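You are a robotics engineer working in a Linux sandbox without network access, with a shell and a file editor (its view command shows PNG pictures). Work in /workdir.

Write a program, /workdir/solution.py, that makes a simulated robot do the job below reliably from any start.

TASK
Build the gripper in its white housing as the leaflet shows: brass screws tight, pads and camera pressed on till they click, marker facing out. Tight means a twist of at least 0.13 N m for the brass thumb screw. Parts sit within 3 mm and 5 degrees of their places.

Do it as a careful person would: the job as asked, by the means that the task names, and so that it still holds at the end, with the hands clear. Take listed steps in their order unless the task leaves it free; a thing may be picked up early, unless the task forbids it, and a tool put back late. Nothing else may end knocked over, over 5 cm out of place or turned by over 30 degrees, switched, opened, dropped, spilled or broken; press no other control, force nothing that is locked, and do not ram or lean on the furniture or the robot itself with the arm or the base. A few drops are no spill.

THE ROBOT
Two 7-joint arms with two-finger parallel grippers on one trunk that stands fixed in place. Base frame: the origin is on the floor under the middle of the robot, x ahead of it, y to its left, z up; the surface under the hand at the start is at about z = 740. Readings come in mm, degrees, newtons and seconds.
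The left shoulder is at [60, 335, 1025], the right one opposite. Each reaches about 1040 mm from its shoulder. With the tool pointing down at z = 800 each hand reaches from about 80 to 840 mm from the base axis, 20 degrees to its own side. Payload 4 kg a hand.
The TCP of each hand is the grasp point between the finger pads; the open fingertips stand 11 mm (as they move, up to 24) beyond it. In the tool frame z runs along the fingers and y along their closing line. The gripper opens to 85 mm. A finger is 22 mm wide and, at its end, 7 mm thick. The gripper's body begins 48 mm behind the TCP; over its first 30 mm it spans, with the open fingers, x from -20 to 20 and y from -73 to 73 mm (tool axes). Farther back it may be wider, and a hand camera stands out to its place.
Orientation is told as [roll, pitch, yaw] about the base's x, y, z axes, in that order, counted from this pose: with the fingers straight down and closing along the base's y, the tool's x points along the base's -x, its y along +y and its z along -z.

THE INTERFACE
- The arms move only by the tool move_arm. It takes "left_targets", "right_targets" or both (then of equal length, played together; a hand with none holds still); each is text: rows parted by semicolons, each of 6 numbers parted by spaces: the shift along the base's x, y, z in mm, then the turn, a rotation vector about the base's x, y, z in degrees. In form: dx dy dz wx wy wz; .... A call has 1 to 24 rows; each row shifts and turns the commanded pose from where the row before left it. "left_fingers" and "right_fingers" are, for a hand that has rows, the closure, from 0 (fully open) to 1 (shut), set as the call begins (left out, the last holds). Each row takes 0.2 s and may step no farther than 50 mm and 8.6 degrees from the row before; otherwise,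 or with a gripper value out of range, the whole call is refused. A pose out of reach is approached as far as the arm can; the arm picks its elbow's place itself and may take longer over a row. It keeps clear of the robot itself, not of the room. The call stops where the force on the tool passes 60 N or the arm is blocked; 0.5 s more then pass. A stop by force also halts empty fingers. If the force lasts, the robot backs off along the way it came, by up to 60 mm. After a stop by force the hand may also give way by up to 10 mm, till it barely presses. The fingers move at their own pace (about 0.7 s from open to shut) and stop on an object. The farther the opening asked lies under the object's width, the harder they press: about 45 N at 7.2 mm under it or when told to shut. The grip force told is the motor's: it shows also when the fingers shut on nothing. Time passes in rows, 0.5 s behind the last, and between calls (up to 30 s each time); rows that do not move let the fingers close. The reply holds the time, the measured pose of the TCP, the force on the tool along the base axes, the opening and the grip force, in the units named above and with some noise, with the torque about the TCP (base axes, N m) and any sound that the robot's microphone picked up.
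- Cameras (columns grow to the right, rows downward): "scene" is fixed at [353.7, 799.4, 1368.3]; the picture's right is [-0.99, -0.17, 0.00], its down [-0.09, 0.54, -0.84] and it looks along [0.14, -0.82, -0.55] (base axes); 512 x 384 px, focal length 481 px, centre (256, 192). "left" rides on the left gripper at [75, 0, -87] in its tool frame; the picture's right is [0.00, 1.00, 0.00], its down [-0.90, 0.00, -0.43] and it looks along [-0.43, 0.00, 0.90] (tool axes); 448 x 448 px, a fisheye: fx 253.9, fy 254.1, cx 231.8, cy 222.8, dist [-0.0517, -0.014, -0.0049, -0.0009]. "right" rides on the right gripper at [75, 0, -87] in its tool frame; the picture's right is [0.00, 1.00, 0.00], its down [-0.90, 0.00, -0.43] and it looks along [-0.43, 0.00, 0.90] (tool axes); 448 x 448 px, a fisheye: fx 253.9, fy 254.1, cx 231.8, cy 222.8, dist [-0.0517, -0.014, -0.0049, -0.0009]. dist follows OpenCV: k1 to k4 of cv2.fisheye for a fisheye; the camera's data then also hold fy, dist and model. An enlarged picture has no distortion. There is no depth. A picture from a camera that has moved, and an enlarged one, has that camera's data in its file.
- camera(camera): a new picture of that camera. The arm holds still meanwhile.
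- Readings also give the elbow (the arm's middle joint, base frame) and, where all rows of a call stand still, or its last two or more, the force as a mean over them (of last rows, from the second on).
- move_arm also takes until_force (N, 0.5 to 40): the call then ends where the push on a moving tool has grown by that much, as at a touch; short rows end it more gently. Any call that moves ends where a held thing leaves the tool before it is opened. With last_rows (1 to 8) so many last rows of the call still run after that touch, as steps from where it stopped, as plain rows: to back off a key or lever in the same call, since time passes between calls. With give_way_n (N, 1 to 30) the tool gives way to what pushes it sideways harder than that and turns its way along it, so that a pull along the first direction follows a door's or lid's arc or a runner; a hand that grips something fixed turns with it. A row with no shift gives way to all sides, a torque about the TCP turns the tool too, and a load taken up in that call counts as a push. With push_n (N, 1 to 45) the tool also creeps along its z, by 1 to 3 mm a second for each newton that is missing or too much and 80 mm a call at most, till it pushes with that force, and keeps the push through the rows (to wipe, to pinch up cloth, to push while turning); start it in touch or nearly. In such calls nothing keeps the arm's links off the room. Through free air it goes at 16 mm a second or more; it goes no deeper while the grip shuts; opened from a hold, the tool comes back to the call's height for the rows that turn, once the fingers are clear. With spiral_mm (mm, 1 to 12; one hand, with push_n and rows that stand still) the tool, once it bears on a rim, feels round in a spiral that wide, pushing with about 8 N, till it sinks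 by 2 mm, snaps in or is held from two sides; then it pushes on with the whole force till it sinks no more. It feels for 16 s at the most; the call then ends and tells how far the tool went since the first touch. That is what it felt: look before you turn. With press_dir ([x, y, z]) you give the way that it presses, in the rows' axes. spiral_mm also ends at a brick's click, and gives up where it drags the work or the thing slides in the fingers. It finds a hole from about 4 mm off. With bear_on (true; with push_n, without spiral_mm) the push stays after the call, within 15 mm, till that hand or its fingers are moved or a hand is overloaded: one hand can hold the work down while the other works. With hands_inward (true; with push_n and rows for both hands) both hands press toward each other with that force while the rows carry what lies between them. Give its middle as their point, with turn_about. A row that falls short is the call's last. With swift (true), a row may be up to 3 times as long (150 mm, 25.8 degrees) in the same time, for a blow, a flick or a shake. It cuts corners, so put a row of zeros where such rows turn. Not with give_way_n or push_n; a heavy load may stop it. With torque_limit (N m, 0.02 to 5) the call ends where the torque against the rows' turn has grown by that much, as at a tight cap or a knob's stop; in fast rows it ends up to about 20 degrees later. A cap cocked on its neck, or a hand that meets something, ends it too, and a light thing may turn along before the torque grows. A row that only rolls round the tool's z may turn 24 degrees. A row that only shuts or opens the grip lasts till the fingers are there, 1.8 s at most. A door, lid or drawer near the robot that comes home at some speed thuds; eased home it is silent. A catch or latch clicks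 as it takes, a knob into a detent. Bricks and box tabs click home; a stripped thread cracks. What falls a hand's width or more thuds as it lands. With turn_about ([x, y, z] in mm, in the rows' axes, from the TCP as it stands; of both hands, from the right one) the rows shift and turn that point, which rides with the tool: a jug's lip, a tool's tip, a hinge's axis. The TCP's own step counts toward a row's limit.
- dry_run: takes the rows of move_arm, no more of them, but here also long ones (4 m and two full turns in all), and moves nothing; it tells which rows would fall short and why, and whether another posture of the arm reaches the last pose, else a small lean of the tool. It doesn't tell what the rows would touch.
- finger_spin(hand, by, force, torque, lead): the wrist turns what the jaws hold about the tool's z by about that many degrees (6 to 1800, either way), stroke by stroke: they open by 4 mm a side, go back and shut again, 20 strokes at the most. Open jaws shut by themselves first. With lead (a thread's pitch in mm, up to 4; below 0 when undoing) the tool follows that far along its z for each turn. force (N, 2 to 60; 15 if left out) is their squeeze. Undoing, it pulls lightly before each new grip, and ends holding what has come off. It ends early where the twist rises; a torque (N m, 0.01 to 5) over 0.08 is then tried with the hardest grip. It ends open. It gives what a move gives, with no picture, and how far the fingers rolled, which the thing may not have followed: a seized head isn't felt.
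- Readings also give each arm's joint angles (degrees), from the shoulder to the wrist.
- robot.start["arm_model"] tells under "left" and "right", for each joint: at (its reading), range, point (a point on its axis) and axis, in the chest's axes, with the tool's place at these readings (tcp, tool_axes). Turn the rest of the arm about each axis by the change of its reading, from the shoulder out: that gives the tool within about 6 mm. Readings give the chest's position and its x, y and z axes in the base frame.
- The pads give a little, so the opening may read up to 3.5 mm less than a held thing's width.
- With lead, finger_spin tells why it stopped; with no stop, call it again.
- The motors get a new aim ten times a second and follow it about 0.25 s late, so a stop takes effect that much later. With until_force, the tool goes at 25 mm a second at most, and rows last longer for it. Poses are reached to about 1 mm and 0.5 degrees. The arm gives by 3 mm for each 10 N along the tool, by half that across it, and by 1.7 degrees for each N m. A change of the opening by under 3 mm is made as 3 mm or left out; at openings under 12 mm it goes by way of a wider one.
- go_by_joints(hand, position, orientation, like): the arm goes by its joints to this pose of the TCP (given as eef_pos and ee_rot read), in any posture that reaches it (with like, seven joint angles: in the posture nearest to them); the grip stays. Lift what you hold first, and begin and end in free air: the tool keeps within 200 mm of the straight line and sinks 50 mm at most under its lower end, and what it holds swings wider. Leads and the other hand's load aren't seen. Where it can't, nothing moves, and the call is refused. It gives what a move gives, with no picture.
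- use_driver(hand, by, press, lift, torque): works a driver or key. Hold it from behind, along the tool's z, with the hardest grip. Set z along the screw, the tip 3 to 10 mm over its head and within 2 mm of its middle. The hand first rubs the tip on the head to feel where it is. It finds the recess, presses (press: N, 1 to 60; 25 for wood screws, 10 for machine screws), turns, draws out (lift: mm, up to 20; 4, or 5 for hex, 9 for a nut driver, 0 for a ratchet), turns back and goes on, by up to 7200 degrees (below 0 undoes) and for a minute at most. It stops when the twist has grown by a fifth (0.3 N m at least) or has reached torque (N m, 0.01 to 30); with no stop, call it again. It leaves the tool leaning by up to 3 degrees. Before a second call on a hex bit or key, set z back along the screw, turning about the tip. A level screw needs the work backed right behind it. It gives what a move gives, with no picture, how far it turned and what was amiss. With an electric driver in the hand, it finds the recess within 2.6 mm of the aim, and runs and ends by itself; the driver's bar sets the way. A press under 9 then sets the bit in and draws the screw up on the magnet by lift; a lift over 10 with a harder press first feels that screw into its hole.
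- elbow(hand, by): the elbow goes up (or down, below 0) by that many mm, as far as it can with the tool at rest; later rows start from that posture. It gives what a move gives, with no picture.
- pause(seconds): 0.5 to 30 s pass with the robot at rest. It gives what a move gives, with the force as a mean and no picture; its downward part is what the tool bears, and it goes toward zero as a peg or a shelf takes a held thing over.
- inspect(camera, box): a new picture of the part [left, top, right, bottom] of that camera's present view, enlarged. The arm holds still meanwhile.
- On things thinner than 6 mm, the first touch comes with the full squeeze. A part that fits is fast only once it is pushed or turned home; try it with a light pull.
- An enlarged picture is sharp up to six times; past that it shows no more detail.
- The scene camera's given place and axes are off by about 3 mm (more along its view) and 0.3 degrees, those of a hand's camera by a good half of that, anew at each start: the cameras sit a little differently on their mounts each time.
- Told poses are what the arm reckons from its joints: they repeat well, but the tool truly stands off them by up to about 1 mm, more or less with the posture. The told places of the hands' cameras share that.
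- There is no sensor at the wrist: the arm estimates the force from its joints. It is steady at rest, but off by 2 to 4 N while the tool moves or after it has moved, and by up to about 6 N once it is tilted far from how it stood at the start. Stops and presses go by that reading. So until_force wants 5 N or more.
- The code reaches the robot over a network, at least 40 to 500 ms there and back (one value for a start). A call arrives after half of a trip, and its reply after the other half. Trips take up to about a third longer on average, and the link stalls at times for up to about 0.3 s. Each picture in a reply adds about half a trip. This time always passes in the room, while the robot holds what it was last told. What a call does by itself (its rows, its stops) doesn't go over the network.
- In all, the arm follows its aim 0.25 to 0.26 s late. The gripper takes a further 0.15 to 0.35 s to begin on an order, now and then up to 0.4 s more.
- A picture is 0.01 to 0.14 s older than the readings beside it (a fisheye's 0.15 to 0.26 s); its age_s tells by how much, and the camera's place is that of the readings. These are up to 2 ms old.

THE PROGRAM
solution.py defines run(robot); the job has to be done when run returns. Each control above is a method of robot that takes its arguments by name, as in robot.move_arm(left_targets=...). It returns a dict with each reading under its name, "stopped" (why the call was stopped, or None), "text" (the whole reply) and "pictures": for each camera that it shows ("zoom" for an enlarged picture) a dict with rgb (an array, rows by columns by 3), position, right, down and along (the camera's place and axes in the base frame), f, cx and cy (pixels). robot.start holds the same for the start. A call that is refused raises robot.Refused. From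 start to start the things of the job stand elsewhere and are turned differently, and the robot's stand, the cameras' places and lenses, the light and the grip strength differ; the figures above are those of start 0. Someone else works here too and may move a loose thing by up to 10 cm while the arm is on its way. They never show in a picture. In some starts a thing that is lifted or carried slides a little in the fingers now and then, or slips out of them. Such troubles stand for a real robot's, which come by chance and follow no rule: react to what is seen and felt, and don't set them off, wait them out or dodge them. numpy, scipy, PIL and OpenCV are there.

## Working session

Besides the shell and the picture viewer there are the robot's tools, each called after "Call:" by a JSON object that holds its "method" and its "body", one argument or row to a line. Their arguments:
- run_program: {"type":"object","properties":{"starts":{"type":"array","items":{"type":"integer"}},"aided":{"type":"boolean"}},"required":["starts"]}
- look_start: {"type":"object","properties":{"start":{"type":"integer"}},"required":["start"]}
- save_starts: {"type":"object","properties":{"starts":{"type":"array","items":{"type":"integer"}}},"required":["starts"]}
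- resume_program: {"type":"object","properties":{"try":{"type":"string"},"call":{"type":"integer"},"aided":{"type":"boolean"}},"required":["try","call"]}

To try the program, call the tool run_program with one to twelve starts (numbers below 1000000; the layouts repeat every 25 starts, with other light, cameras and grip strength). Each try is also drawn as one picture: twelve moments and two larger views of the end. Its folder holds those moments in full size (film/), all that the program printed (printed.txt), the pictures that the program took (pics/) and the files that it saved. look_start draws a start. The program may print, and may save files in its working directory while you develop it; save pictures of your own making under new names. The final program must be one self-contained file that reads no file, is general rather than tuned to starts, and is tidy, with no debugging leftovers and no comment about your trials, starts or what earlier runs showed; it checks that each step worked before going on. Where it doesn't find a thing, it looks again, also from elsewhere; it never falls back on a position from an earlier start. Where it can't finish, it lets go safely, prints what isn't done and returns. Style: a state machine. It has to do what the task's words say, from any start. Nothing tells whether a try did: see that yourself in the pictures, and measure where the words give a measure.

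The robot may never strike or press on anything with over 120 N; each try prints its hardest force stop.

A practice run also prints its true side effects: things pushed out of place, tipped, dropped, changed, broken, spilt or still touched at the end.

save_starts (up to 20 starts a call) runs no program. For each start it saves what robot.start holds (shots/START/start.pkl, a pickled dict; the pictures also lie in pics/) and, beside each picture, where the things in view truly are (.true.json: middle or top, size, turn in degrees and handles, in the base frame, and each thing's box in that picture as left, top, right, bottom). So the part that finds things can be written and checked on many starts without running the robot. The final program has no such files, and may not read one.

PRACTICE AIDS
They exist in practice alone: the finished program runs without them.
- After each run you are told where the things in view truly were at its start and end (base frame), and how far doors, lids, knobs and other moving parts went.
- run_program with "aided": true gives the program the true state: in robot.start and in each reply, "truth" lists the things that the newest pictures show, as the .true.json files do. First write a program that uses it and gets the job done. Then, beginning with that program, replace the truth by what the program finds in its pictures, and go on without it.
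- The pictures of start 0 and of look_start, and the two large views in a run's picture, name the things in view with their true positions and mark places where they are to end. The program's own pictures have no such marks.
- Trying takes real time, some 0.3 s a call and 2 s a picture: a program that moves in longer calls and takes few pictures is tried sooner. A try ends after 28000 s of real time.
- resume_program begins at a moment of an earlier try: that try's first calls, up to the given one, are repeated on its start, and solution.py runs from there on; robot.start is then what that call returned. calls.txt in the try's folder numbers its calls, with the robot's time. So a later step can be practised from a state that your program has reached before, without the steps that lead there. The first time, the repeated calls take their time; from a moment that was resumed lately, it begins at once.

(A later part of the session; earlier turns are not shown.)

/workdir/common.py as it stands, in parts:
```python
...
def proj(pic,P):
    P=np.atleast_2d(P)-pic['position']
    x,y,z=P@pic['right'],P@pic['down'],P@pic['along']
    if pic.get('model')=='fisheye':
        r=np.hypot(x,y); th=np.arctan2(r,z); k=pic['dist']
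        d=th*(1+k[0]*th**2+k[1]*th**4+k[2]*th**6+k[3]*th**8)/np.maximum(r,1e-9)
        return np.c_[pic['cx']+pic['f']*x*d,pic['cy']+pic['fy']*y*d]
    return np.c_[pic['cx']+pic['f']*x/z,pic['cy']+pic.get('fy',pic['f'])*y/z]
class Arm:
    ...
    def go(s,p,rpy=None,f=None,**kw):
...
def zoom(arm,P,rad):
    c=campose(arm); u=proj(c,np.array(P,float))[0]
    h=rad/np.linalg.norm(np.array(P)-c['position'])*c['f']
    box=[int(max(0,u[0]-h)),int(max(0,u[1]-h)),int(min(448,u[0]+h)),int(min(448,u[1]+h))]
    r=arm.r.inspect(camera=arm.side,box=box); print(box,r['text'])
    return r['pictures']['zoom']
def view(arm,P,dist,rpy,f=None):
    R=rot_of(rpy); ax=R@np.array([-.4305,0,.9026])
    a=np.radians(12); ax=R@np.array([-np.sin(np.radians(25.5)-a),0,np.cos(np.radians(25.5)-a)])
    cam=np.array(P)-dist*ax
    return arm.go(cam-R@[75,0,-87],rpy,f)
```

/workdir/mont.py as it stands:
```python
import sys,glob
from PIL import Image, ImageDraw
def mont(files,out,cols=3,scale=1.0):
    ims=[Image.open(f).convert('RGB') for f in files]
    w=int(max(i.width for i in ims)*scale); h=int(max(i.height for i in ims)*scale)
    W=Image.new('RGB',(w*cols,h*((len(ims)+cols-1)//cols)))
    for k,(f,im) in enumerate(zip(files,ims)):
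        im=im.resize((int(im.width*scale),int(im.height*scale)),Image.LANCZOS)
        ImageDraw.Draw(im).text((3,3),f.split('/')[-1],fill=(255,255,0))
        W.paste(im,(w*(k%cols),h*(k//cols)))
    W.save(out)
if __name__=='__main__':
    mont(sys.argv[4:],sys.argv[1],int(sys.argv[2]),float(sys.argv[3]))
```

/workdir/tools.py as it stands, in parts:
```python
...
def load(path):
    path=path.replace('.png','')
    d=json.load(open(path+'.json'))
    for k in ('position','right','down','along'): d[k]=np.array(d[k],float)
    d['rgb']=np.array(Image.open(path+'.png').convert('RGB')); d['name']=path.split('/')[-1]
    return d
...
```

View /workdir/my/m.png

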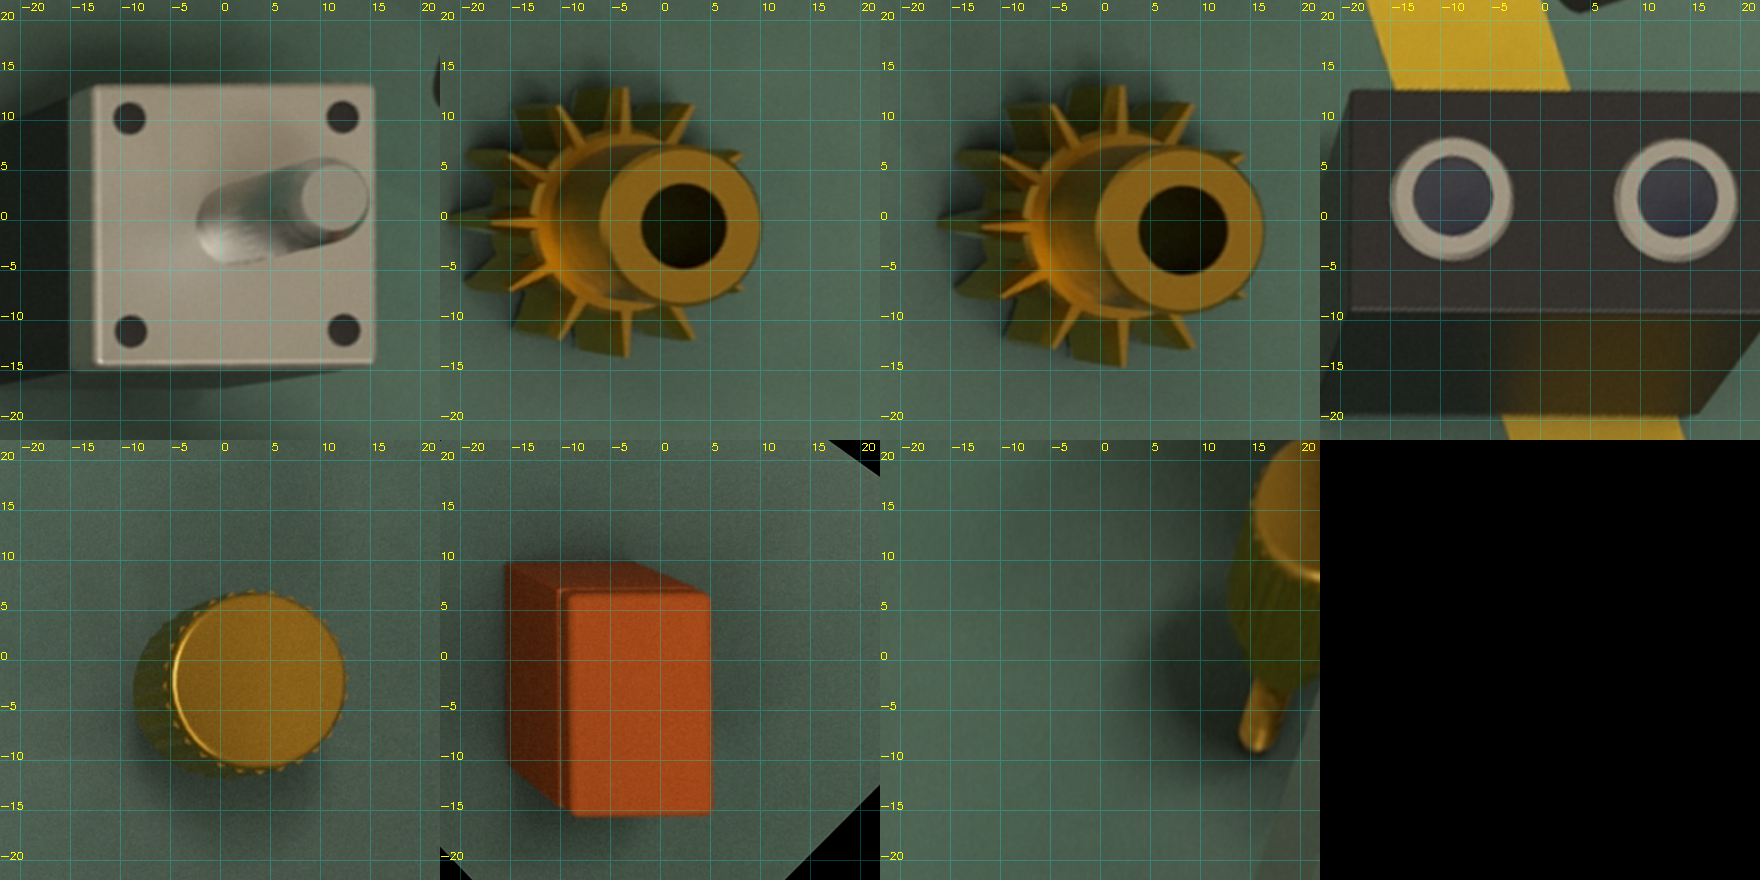

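View /workdir/my/m1.png

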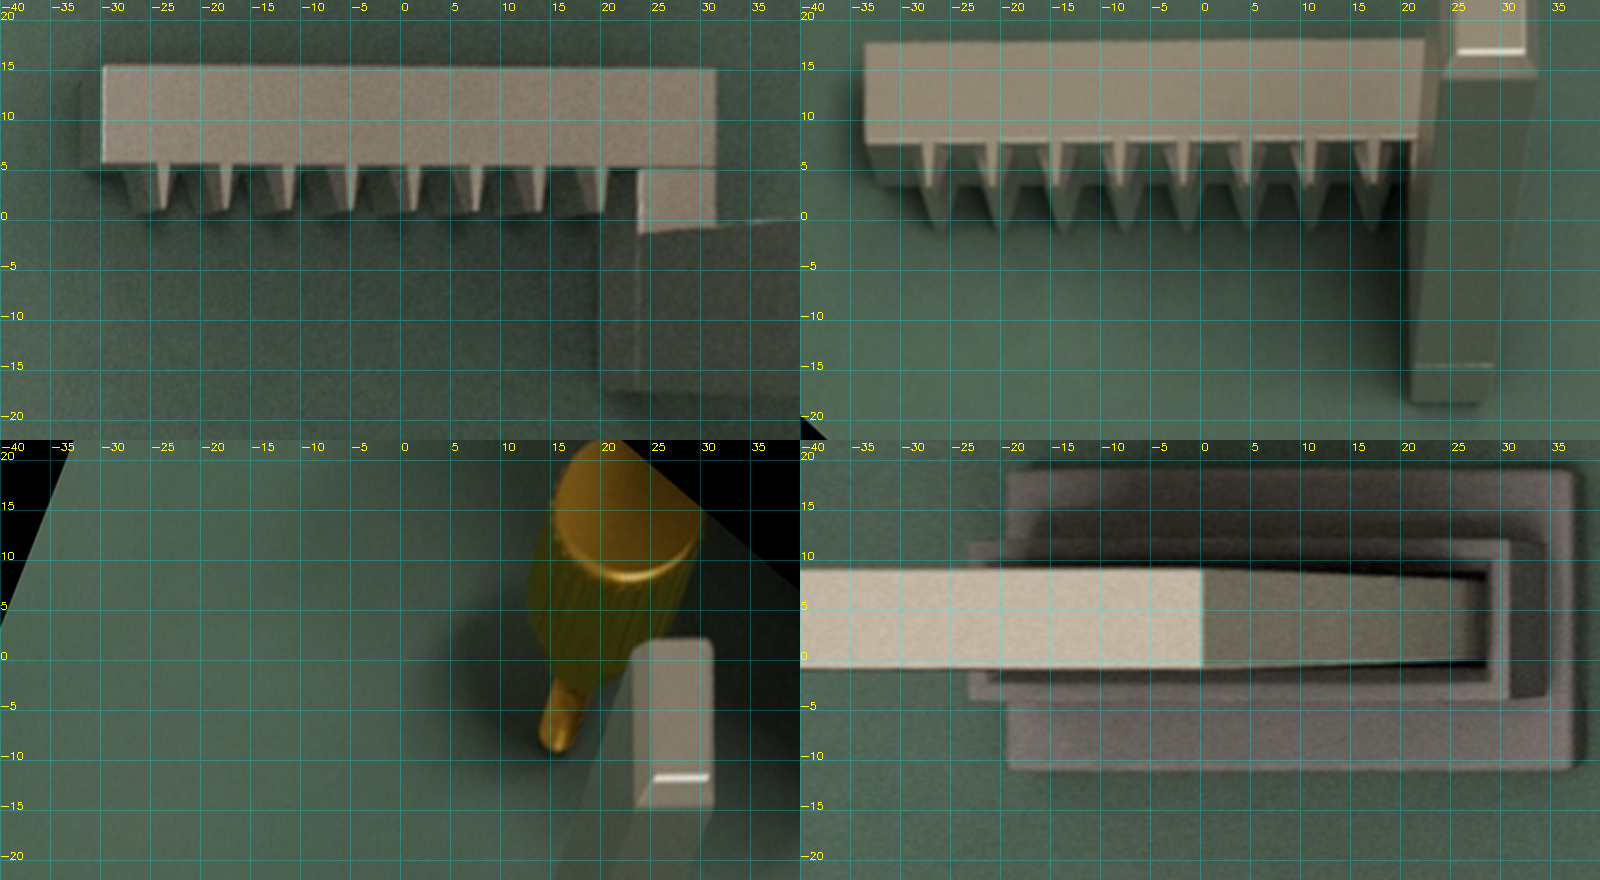

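```bash
cd /workdir; cat common.py > solution.py; cat >> solution.py <<'EOF'
def show(tag,r,s='right'):
    print(tag,r['clock'],r[s+'_eef_pos'],r[s+'_ee_rot'],r[s+'_force'],r[s+'_opening'],r[s+'_finger_force'],r['stopped'])
def run(robot):
    L=Arm(robot,'left'); R=Arm(robot,'right')
    show('go',R.go([400,-60,900],[0,0,0]))
    for i in range(4): show('pause',robot.pause(seconds=0.5))
    for d in ('0.3 0 0','0.3 0 0','0.3 0 0','-0.3 0 0','-0.3 0 0','-0.3 0 0','0 0.3 0','0 0.3 0','0 -0.3 0','0 -0.3 0','0 0 -0.3','0 0 -0.3','0 0 0.6'):
        show(d,robot.move_arm(right_targets=d+' 0 0 0; 0 0 0 0 0 0'))
    show('pause',robot.pause(seconds=2))
    r=robot.dry_run(right_targets='500 0 0 0 0 0'); print(r)
    r=robot.dry_run(right_targets='100 0 0 0 0 -300'); print(r)
    r=robot.dry_run(right_targets='100 0 0 0 0 100'); print(r)
    for f in (1.0,0.8,0.6,0.3,0.0):
        R.go([400,-60,790],f=f)
        show('f',robot.move_arm(right_targets='0 0 0 0 0 0; 0 0 0 0 0 0; 0 0 0 0 0 0'))
        r=robot.move_arm(right_targets='; '.join(['0 0 -2 0 0 0']*24),until_force=6); show('touch',r)
        if f==1.0: print(r['text'])
        show('pause',robot.pause(seconds=0.5))
        r=robot.move_arm(right_targets='0 0 10 0 0 0; 0 0 0 0 0 0; 0 0 0 0 0 0'); show('up10',r)
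        R.p=np.array(r['right_eef_pos'])
    R.go([450,-60,900],[0,0,-90],f=0.75)
    L.go([330,150,900],[-50,0,90])
    L.go([450,150,900],[0,-50,-90+360] if 0 else [-50,0,90])
    robot.pause(seconds=1)
    robot.camera(camera='left')
    robot.camera(camera='right')
    robot.camera(camera='scene')
EOF
python3 - <<'EOF'
import re
s=open('/workdir/solution.py').read()
s=s[:s.index("    L.go([330,150,900]")]+'''    R.go([450,-60,900],[0,0,-180],f=0.75)
    R.go([450,-60,900],[0,0,-270],f=0.75)
    robot.pause(seconds=1)
    robot.camera(camera='right')
    robot.inspect(camera='right',box=[150,200,314,364])
    sc=robot.start['pictures']['scene']
    for f in (0.75,0.3):
        R.go([450,-60,900],f=f); r=robot.pause(seconds=1); show('side',r)
        u=proj(sc,np.array([450,-60,935.]))[0]
        robot.inspect(camera='scene',box=[int(u[0]-50),int(u[1]-50),int(u[0]+50),int(u[1]+50)])
    R.go([450,-60,900],[0,0,-180],f=0.75);robot.pause(seconds=1)
    u=proj(sc,np.array([450,-60,965.]))[0]
    robot.inspect(camera='scene',box=[int(u[0]-70),int(u[1]-70),int(u[0]+70),int(u[1]+70)])
'''
s=s.replace("show('go',R.go","L.go([400,400,1100]); show('go',R.go")
open('/workdir/solution.py','w').write(s)
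EOF
```

```text
(no output)
```

Call:
{"method": "run_program", "body": {
  "starts": [0]
}}

```text
start 0: the program ran to its end; ended at 90 s after 63 calls; force stops 0; side effects: none; picture: runs/006_start0/film.png
truly, at the start (base frame, mm): gripper motor middle [714.0, 12.0, 764.0], turned -60.0 degrees; brass pinion middle [494.0, 233.0, 750.0], turned -41.0 degrees; toothed jaw middle [624.0, 140.0, 773.0], turned -140.0 degrees; toothed jaw middle [375.0, 55.0, 773.0], turned 6.0 degrees; gripper cover middle [699.0, -199.0, 754.0], turned -88.0 degrees; marker plate middle [510.0, 63.0, 774.0], turned -101.0 degrees; finger pad middle [424.0, -153.0, 751.0], turned 45.0 degrees; finger pad middle [693.0, -52.0, 751.0], turned -46.0 degrees; brass thumb screw middle [472.0, -20.0, 753.0], turned 54.0 degrees; brass thumb screw middle [633.0, 70.0, 753.0], turned -56.0 degrees; wrist camera middle [526.0, 306.0, 753.0], turned -108.0 degrees; cover screw holder middle [585.0, -200.0, 747.0], turned -90.0 degrees; marker plate holder middle [510.0, 63.0, 747.0], turned -101.0 degrees; cover rest middle [699.0, -199.0, 746.0], turned -88.0 degrees; white home button middle [505.0, 355.0, 747.0], turned -90.0 degrees; marker tile middle [575.0, 385.0, 747.0], turned -78.0 degrees
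truly, at the end (base frame, mm): gripper motor middle [714.0, 12.0, 764.0], turned -60.0 degrees; brass pinion middle [494.0, 233.0, 750.0], turned -41.0 degrees; toothed jaw middle [624.0, 140.0, 773.0], turned -140.0 degrees; toothed jaw middle [375.0, 55.0, 773.0], turned 6.0 degrees; gripper cover middle [699.0, -199.0, 754.0], turned -88.0 degrees; marker plate middle [510.0, 63.0, 774.0], turned -101.0 degrees; finger pad middle [424.0, -153.0, 751.0], turned 45.0 degrees; finger pad middle [693.0, -52.0, 751.0], turned -46.0 degrees; brass thumb screw middle [472.0, -20.0, 753.0], turned 54.0 degrees; brass thumb screw middle [633.0, 70.0, 753.0], turned -56.0 degrees; wrist camera middle [526.0, 306.0, 753.0], turned -108.0 degrees; marker plate holder middle [510.0, 63.0, 747.0], turned -101.0 degrees; cover screw holder middle [585.0, -200.0, 747.0], turned -90.0 degrees; cover rest middle [699.0, -199.0, 746.0], turned -88.0 degrees; black grip button middle [505.0, 415.0, 747.0], turned -90.0 degrees; white home button middle [505.0, 355.0, 747.0], turned -90.0 degrees
 [360.0, -90.0]
chest position: [0.2, -0.2, 1025.0]
chest axes: [[1.0, 0.0, 0.0], [0.0, 1.0, 0.0], [0.0, 0.0, 1.0]]
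stopped in row 16 (right hand): the force on the tool changed by as much as was asked; the commanded pose now lies on the row's line, as far along as the tool got
pause 31.9 [400.0, -59.4, 763.4] [0.0, 0.1, 0.1] [1.1, 0.5, 0.5] 0.0 27.0 None
up10 33.1 [399.9, -59.8, 773.2] [0.0, 0.1, 0.1] [0.7, 0.0, -0.9] 0.0 26.7 None
f 35.5 [400.4, -60.3, 789.8] [0.0, 0.1, 0.1] [0.6, -0.6, -0.6] 16.7 0.1 None
touch 39.3 [399.9, -59.6, 764.0] [0.0, 0.1, 0.1] [0.2, -0.2, 1.3] 16.7 0.0 stopped in row 16 (right hand): the force on the tool changed by as much as was asked; the commanded pose now lies on the row's line, as far along as the tool got
pause 40.5 [400.2, -59.7, 764.0] [0.0, 0.1, 0.1] [0.6, -0.4, 0.5] 16.7 0.1 None
up10 41.6 [399.9, -60.0, 774.0] [0.0, 0.1, 0.1] [-0.6, 0.3, -0.8] 16.7 0.0 None
f 44.1 [400.2, -60.3, 789.7] [0.0, 0.1, 0.1] [-0.1, -0.8, -0.4] 34.0 0.1 None
touch 47.9 [400.0, -59.8, 762.7] [0.0, 0.1, 0.1] [0.3, -1.0, 0.3] 34.0 0.1 stopped in row 16 (right hand): the force on the tool changed by as much as was asked; the commanded pose now lies on the row's line, as far along as the tool got
pause 49.0 [400.4, -60.0, 762.7] [0.0, 0.1, 0.1] [0.8, -1.2, -0.7] 34.0 0.1 None
up10 50.2 [400.2, -60.0, 772.8] [0.0, 0.1, 0.1] [0.6, 0.2, -1.7] 34.0 0.1 None
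f 52.6 [399.8, -60.2, 789.7] [0.0, 0.1, 0.1] [1.2, 0.0, -1.0] 60.0 0.1 None
touch 56.8 [400.0, -59.6, 758.8] [0.0, 0.1, 0.1] [0.8, -0.3, 0.8] 60.0 0.4 stopped in row 18 (right hand): the force on the tool changed by as much as was asked; the commanded pose now lies on the row's line, as far along as the tool got
pause 57.9 [400.1, -59.7, 758.8] [0.0, 0.1, 0.1] [1.0, -0.3, 0.4] 60.0 0.1 None
up10 59.1 [399.8, -60.0, 768.4] [0.0, 0.1, 0.1] [0.0, -0.9, -2.7] 60.0 0.1 None
f 61.6 [400.4, -60.2, 789.7] [0.0, 0.1, 0.1] [0.0, 0.2, -0.9] 84.7 0.1 None
touch 66.4 [400.3, -60.2, 750.5] [-0.1, 0.1, 0.1] [-0.8, 0.5, 1.5] 84.7 0.2 stopped in row 21 (right hand): the force on the tool changed by as much as was asked; the commanded pose now lies on the row's line, as far along as the tool got
pause 67.5 [400.3, -60.2, 750.5] [0.0, 0.1, 0.1] [-0.9, 0.2, 1.2] 84.7 0.2 None
up10 68.7 [400.1, -60.1, 760.2] [0.0, 0.1, 0.1] [-0.2, -0.4, -0.8] 84.7 0.1 None
side 81.8 [450.5, -60.3, 901.3] [0.1, -0.1, 90.0] [0.0, 0.6, -0.4] 21.7 0.1 None
side 84.9 [450.5, -60.3, 901.3] [0.1, -0.1, 90.0] [0.0, 0.7, -0.4] 59.7 0.1 None
```

```bash
cd /workdir; d=$(ls -d runs/* | tail -1); cut -c1-700 $d/printed.txt | head -48; python3 mont.py my/m.png 3 1.2 $(ls $d/pics/*.png | grep -v 000_)
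```

```text
go 4.3 [400.2, -59.2, 900.0] [-0.1, 0.1, 0.0] [0.4, -0.2, -1.5] 85.1 0.0 None
pause 5.4 [400.6, -59.6, 900.2] [-0.1, 0.1, 0.0] [0.3, -0.2, -1.5] 85.1 0.0 None
pause 6.4 [400.6, -59.6, 900.2] [-0.1, 0.1, 0.0] [0.3, -0.2, -1.5] 85.1 0.1 None
pause 7.5 [400.6, -59.6, 900.2] [-0.1, 0.1, 0.0] [0.4, -0.2, -1.5] 85.1 0.1 None
pause 8.6 [400.6, -59.6, 900.2] [-0.1, 0.1, 0.0] [0.3, -0.2, -1.4] 85.1 0.1 None
0.3 0 0 9.6 [400.6, -59.6, 900.2] [-0.1, 0.1, 0.0] [0.3, -0.2, -1.4] 85.1 0.0 None
0.3 0 0 10.5 [400.6, -59.6, 900.2] [-0.1, 0.1, 0.0] [0.3, -0.3, -1.4] 85.1 0.1 None
0.3 0 0 11.5 [400.6, -59.6, 900.2] [-0.1, 0.1, 0.0] [0.3, -0.2, -1.3] 85.1 0.1 None
-0.3 0 0 12.5 [400.6, -59.6, 900.2] [-0.1, 0.1, 0.0] [0.3, -0.2, -1.5] 85.1 0.1 None
-0.3 0 0 13.4 [400.6, -59.6, 900.2] [-0.1, 0.1, 0.0] [0.2, -0.2, -1.4] 85.1 0.1 None
-0.3 0 0 14.4 [400.6, -59.6, 900.2] [-0.1, 0.1, 0.0] [0.2, -0.3, -1.5] 85.1 0.1 None
0 0.3 0 15.4 [400.6, -59.6, 900.2] [-0.1, 0.1, 0.0] [0.5, -0.2, -1.5] 85.1 0.1 None
0 0.3 0 16.4 [400.6, -59.6, 900.2] [-0.1, 0.1, 0.0] [0.3, -0.1, -1.5] 85.1 0.1 None
0 -0.3 0 17.3 [400.6, -59.6, 900.2] [-0.1, 0.1, 0.0] [0.3, -0.2, -1.5] 85.1 0.0 None
0 -0.3 0 18.3 [400.6, -59.6, 900.2] [-0.1, 0.1, 0.0] [0.3, -0.2, -1.4] 85.1 0.1 None
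0 0 -0.3 19.3 [400.6, -59.6, 900.2] [-0.1, 0.1, 0.0] [0.4, -0.3, -1.4] 85.1 0.1 None
0 0 -0.3 20.3 [400.3, -59.7, 899.3] [-0.1, 0.1, 0.0] [0.4, -0.2, -1.5] 85.1 0.0 None
0 0 0.6 21.2 [400.4, -59.6, 900.7] [-0.1, 0.0, 0.0] [0.4, 0.0, -1.6] 85.1 0.1 None
pause 23.8 [400.3, -59.7, 900.6] [-0.1, 0.1, 0.0] [0.2, -0.1, -1.8] 85.1 0.2 None
{'stopped': None, 'text': 'right hand would fall short: row 1 (row 1: joint 4 at its end (1 is at the shoulder); short by 180.0 mm and 0.0 degrees; no clear posture reaches the last pose from here)', 'right hand would fall short': 'row 1 (row 1: joint 4 at its end (1 is at the shoulder); short by 180.0 mm and 0.0 degrees; no clear posture reaches the last pose from here)', 'pictures': {}}
{'stopped': None, 'text': 'every row is in reach', 'every row is in reach': '', 'pictures': {}}
{'stopped': None, 'text': 'right hand would fall short: row 1 (row 1: joint 6, 7 at its end (1 is at the shoulder); short by 17.0 mm and 15.0 degrees; another posture of the arm reaches the last pose)', 'right hand would fall short': 'row 1 (row 1: joint 6, 7 at its end (1 is at the shoulder); short by 17.0 mm and 15.0 degrees; another posture of the arm reaches the last pose)', 'pictures': {}}
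f 27.1 [399.8, -60.1, 789.9] [0.0, 0.1, 0.1] [0.5, -0.7, -0.8] 0.0 27.5 None
touch 30.8 [399.7, -59.3, 763.4] [0.0, 0.1, 0.1] [0.6, 0.4, 1.3] 0.0 27.3 stopped in row 16 (right hand): the force on the tool changed by as much as was asked; the commanded pose now lies on the row's line, as far along as the tool got
clock: 30.8
left_eef_pos: [400.1, 400.2, 1100.3]
left_ee_rot: [0.0, 0.0, 0.1]
left_force: [-0.4, 0.5, 1.9]
left_wrist_torque: [-0.33, 0.1, 0.09]
left_opening: 85.1
left_finger_force: 0.0
left_joint angles: [-69.4, 15.4, -73.4, 90.1, 14.7, 85.5, 175.3]
left_elbow: [88.0, 432.0, 1431.8]
right_eef_pos: [399.7, -59.3, 763.4]
right_ee_rot: [0.0, 0.1, 0.1]
right_force: [0.6, 0.4, 1.3]
right_wrist_torque: [-0.16, -0.13, -0.08]
right_opening: 0.0
right_finger_force: 27.3
right_joint angles: [16.4, 46.4, -33.3, 107.7, 39.8, 38.2, 106.1]
right_elbow: [352.3, -251.0, 1318.0]
right joints allow a turn about the tool's z of: [360.0, -90.0]
chest position: [0.2, -0.2, 1025.0]
chest axes: [[1.0, 0.0, 0.0], [0.0, 1.0, 0.0], [0.0, 0.0, 1.0]]
stopped in row 16 (right hand): the force on the tool changed by as much as was asked; the commanded pose now lies on the row's line, as far along as the tool got
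pause 31.9 [400.0, -59.4, 763.4] [0.0, 0.1, 0.1] [1.1, 0.5, 0.5] 0.0 27.0 None
up10 33.1 [399.9, -59.8, 773.2] [0.0, 0.1, 0.1] [0.7, 0.0, -0.9] 0.0 26.7 None
f 35.5 [400.4, -60.3, 789.8] [0.0, 0.1, 0.1] [0.6, -0.6, -0.6] 16.7 0.1 None
```

View /workdir/my/m.png

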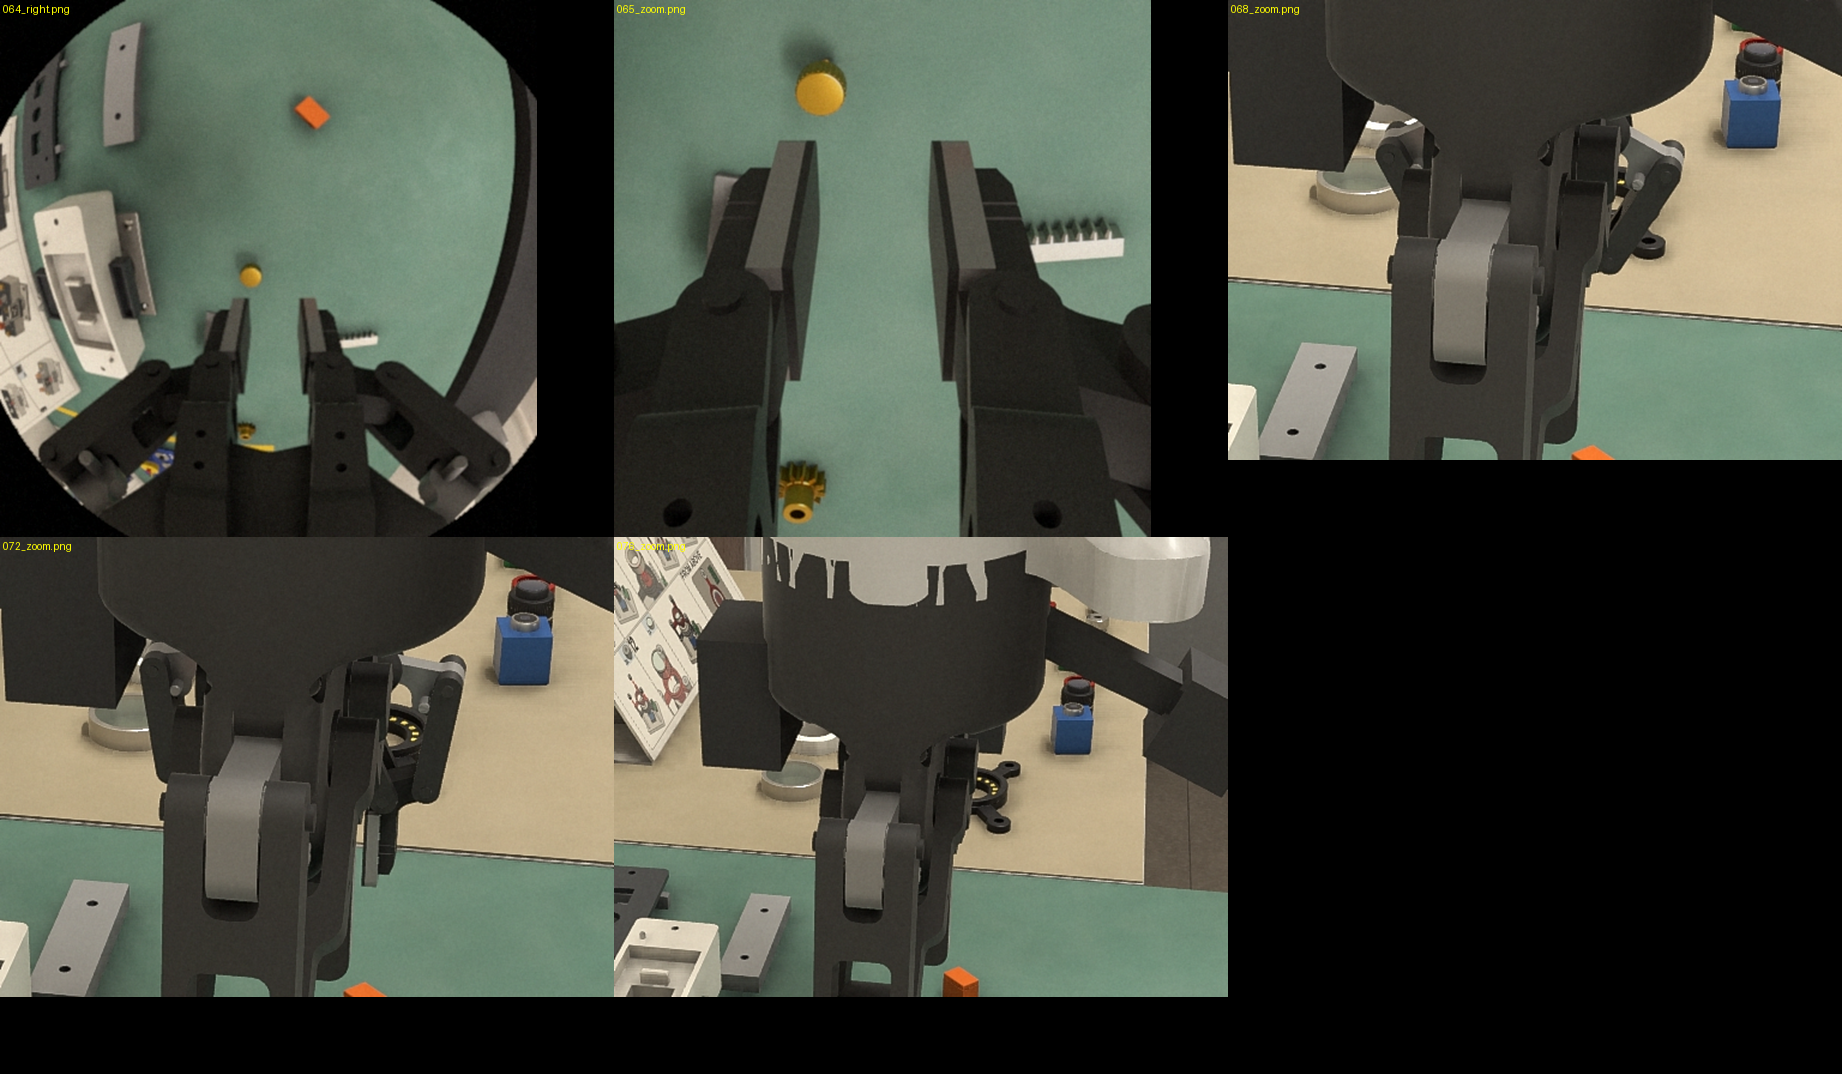

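```bash
cd /workdir; python3 - <<'EOF'
import pickle,numpy as np
np.set_printoptions(precision=4,suppress=True)
for s in range(6):
    d=pickle.load(open(f'shots/{s}/start.pkl','rb'))
    for h in ('left','right'):
        m=d['arm_model'][h]; R=np.array(m['tool_axes']).T; p=np.array(m['tcp'])+d['chest position']; c=d['pictures'][h]
        print(s,h,(R.T@(c['position']-p)).round(1),R.T@c['along'],R.T@c['right'],c['f'],c['fy'],c['cx'],c['cy'],c['dist'],c['rgb'].shape)
EOF
cat common.py > solution.py; cat >> solution.py <<'EOF'
def shot(arm,P,rad):
    arm.r.pause(seconds=0.5); arm.last=arm.r.pause(seconds=0.5)
    z=zoom(arm,P,rad); LOG.append((arm.side,{k:v for k,v in arm.last.items() if k not in('pictures','text')},z))
LOG=[]
def run(robot):
    L=Arm(robot,'left'); R=Arm(robot,'right')
    H=[617,-21,816]
    L.go([400,450,1050])
    for A,sg in ((R,-1),(L,1)):
        for rpy,d in (([0,0,0],200),([0,0,0],150),([0,-20,0],200),([25,0,0],200),([-25,0,0],200),([0,0,sg*45],200),([0,0,sg*90],200),([0,0,sg*90],160),([0,0,sg*135],200),([0,0,sg*180],200),([0,0,sg*180],160),([0,-25,sg*180],200),([0,0,sg*270],200)):
            view(A,H,d,rpy); shot(A,H,92)
        for y in (180,90,0): A.go([450,sg*250,1050],[0,0,sg*y])
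        for f in (0,0.4,0.75):
            A.go([330,sg*200,900],f=f); robot.pause(seconds=1); A.last=robot.pause(seconds=1)
            z=robot.inspect(camera=A.side,box=[120,170,344,394])['pictures']['zoom']; LOG.append((A.side,{k:v for k,v in A.last.items() if k not in('pictures','text')},z))
        A.go([400,sg*450,1050],f=0)
    pickle.dump((robot.start,LOG),open('cal.pkl','wb'))
EOF
sed -i "s/; print(box,r\['text'\])//" solution.py common.py
```

```text
0 left [ 74.9   1.1 -87. ] [-0.4308  0.0005  0.9024] [ 0.0006  1.     -0.0003] 253.9 254.1 231.8 222.8 [-0.0517 -0.014  -0.0049 -0.0009] (448, 448, 3)
0 right [ 74.5   0.6 -85.9] [-0.4307  0.0003  0.9025] [ 0.0003  1.     -0.0002] 253.9 254.1 231.8 222.8 [-0.0517 -0.014  -0.0049 -0.0009] (448, 448, 3)
1 left [ 76.    0.4 -87. ] [-0.4292  0.0011  0.9032] [-0.      1.     -0.0012] 253.9 254.1 231.8 222.8 [-0.0517 -0.014  -0.0049 -0.0009] (448, 448, 3)
1 right [ 75.    0.8 -86. ] [-0.4296  0.0008  0.903 ] [-0.      1.     -0.0009] 253.9 254.1 231.8 222.8 [-0.0517 -0.014  -0.0049 -0.0009] (448, 448, 3)
2 left [ 74.1   0.6 -87. ] [-0.4315  0.0011  0.9021] [ 0.0012  1.     -0.0007] 253.9 254.1 231.8 222.8 [-0.0517 -0.014  -0.0049 -0.0009] (448, 448, 3)
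2 right [ 74.7  -0.2 -86. ] [-0.431   0.001   0.9023] [ 0.001   1.     -0.0006] 253.9 254.1 231.8 222.8 [-0.0517 -0.014  -0.0049 -0.0009] (448, 448, 3)
3 left [ 74.9  -0.9 -87.3] [-0.43    0.0027  0.9029] [ 0.0018  1.     -0.0021] 253.9 254.1 231.8 222.8 [-0.0517 -0.014  -0.0049 -0.0009] (448, 448, 3)
3 right [ 75.7  -0.7 -86.3] [-0.4295  0.0025  0.903 ] [ 0.0013  1.     -0.0021] 253.9 254.1 231.8 222.8 [-0.0517 -0.014  -0.0049 -0.0009] (448, 448, 3)
4 left [ 74.9  -0.6 -87.2] [-0.4309  0.      0.9024] [0.0024 1.     0.0011] 253.9 254.1 231.8 222.8 [-0.0517 -0.014  -0.0049 -0.0009] (448, 448, 3)
4 right [ 75.3  -0.4 -86.4] [-0.4308 -0.      0.9025] [0.0025 1.     0.0012] 253.9 254.1 231.8 222.8 [-0.0517 -0.014  -0.0049 -0.0009] (448, 448, 3)
5 left [ 75.7   0.1 -87.2] [-0.4287  0.001   0.9035] [ 0.0015  1.     -0.0004] 253.9 254.1 231.8 222.8 [-0.0517 -0.014  -0.0049 -0.0009] (448, 448, 3)
5 right [ 75.5   0.5 -86.5] [-0.4284  0.0006  0.9035] [ 0.0013  1.     -0.    ] 253.9 254.1 231.8 222.8 [-0.0517 -0.014  -0.0049 -0.0009] (448, 448, 3)
```

Call:
{"method": "run_program", "body": {
  "starts": [0]
}}

```text
start 0: the program ran to its end; ended at 159 s after 137 calls; force stops 0; side effects: none; picture: runs/007_start0/film.png
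truly, at the start (base frame, mm): gripper motor middle [714.0, 12.0, 764.0], turned -60.0 degrees; brass pinion middle [494.0, 233.0, 750.0], turned -41.0 degrees; toothed jaw middle [624.0, 140.0, 773.0], turned -140.0 degrees; toothed jaw middle [375.0, 55.0, 773.0], turned 6.0 degrees; gripper cover middle [699.0, -199.0, 754.0], turned -88.0 degrees; marker plate middle [510.0, 63.0, 774.0], turned -101.0 degrees; finger pad middle [424.0, -153.0, 751.0], turned 45.0 degrees; finger pad middle [693.0, -52.0, 751.0], turned -46.0 degrees; brass thumb screw middle [472.0, -20.0, 753.0], turned 54.0 degrees; brass thumb screw middle [633.0, 70.0, 753.0], turned -56.0 degrees; wrist camera middle [526.0, 306.0, 753.0], turned -108.0 degrees; cover screw holder middle [585.0, -200.0, 747.0], turned -90.0 degrees; marker plate holder middle [510.0, 63.0, 747.0], turned -101.0 degrees; cover rest middle [699.0, -199.0, 746.0], turned -88.0 degrees; white home button middle [505.0, 355.0, 747.0], turned -90.0 degrees; marker tile middle [575.0, 385.0, 747.0], turned -78.0 degrees
truly, at the end (base frame, mm): gripper motor middle [714.0, 12.0, 764.0], turned -60.0 degrees; brass pinion middle [494.0, 233.0, 750.0], turned -41.0 degrees; toothed jaw middle [624.0, 140.0, 773.0], turned -140.0 degrees; toothed jaw middle [375.0, 55.0, 773.0], turned 6.0 degrees; gripper cover middle [699.0, -199.0, 754.0], turned -88.0 degrees; marker plate middle [510.0, 63.0, 774.0], turned -101.0 degrees; finger pad middle [424.0, -153.0, 751.0], turned 45.0 degrees; finger pad middle [693.0, -52.0, 751.0], turned -46.0 degrees; brass thumb screw middle [472.0, -20.0, 753.0], turned 54.0 degrees; brass thumb screw middle [633.0, 70.0, 753.0], turned -56.0 degrees; wrist camera middle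 [526.0, 306.0, 753.0], turned -108.0 degrees; black ring light middle [469.0, -487.0, 747.0], turned -90.0 degrees; blue camera body middle [367.0, -610.0, 761.0], turned -80.0 degrees; green run button middle [505.0, 475.0, 747.0], turned -90.0 degrees; black grip button middle [505.0, 415.0, 747.0], turned -90.0 degrees; white home button middle [505.0, 355.0, 747.0], turned -90.0 degrees
```

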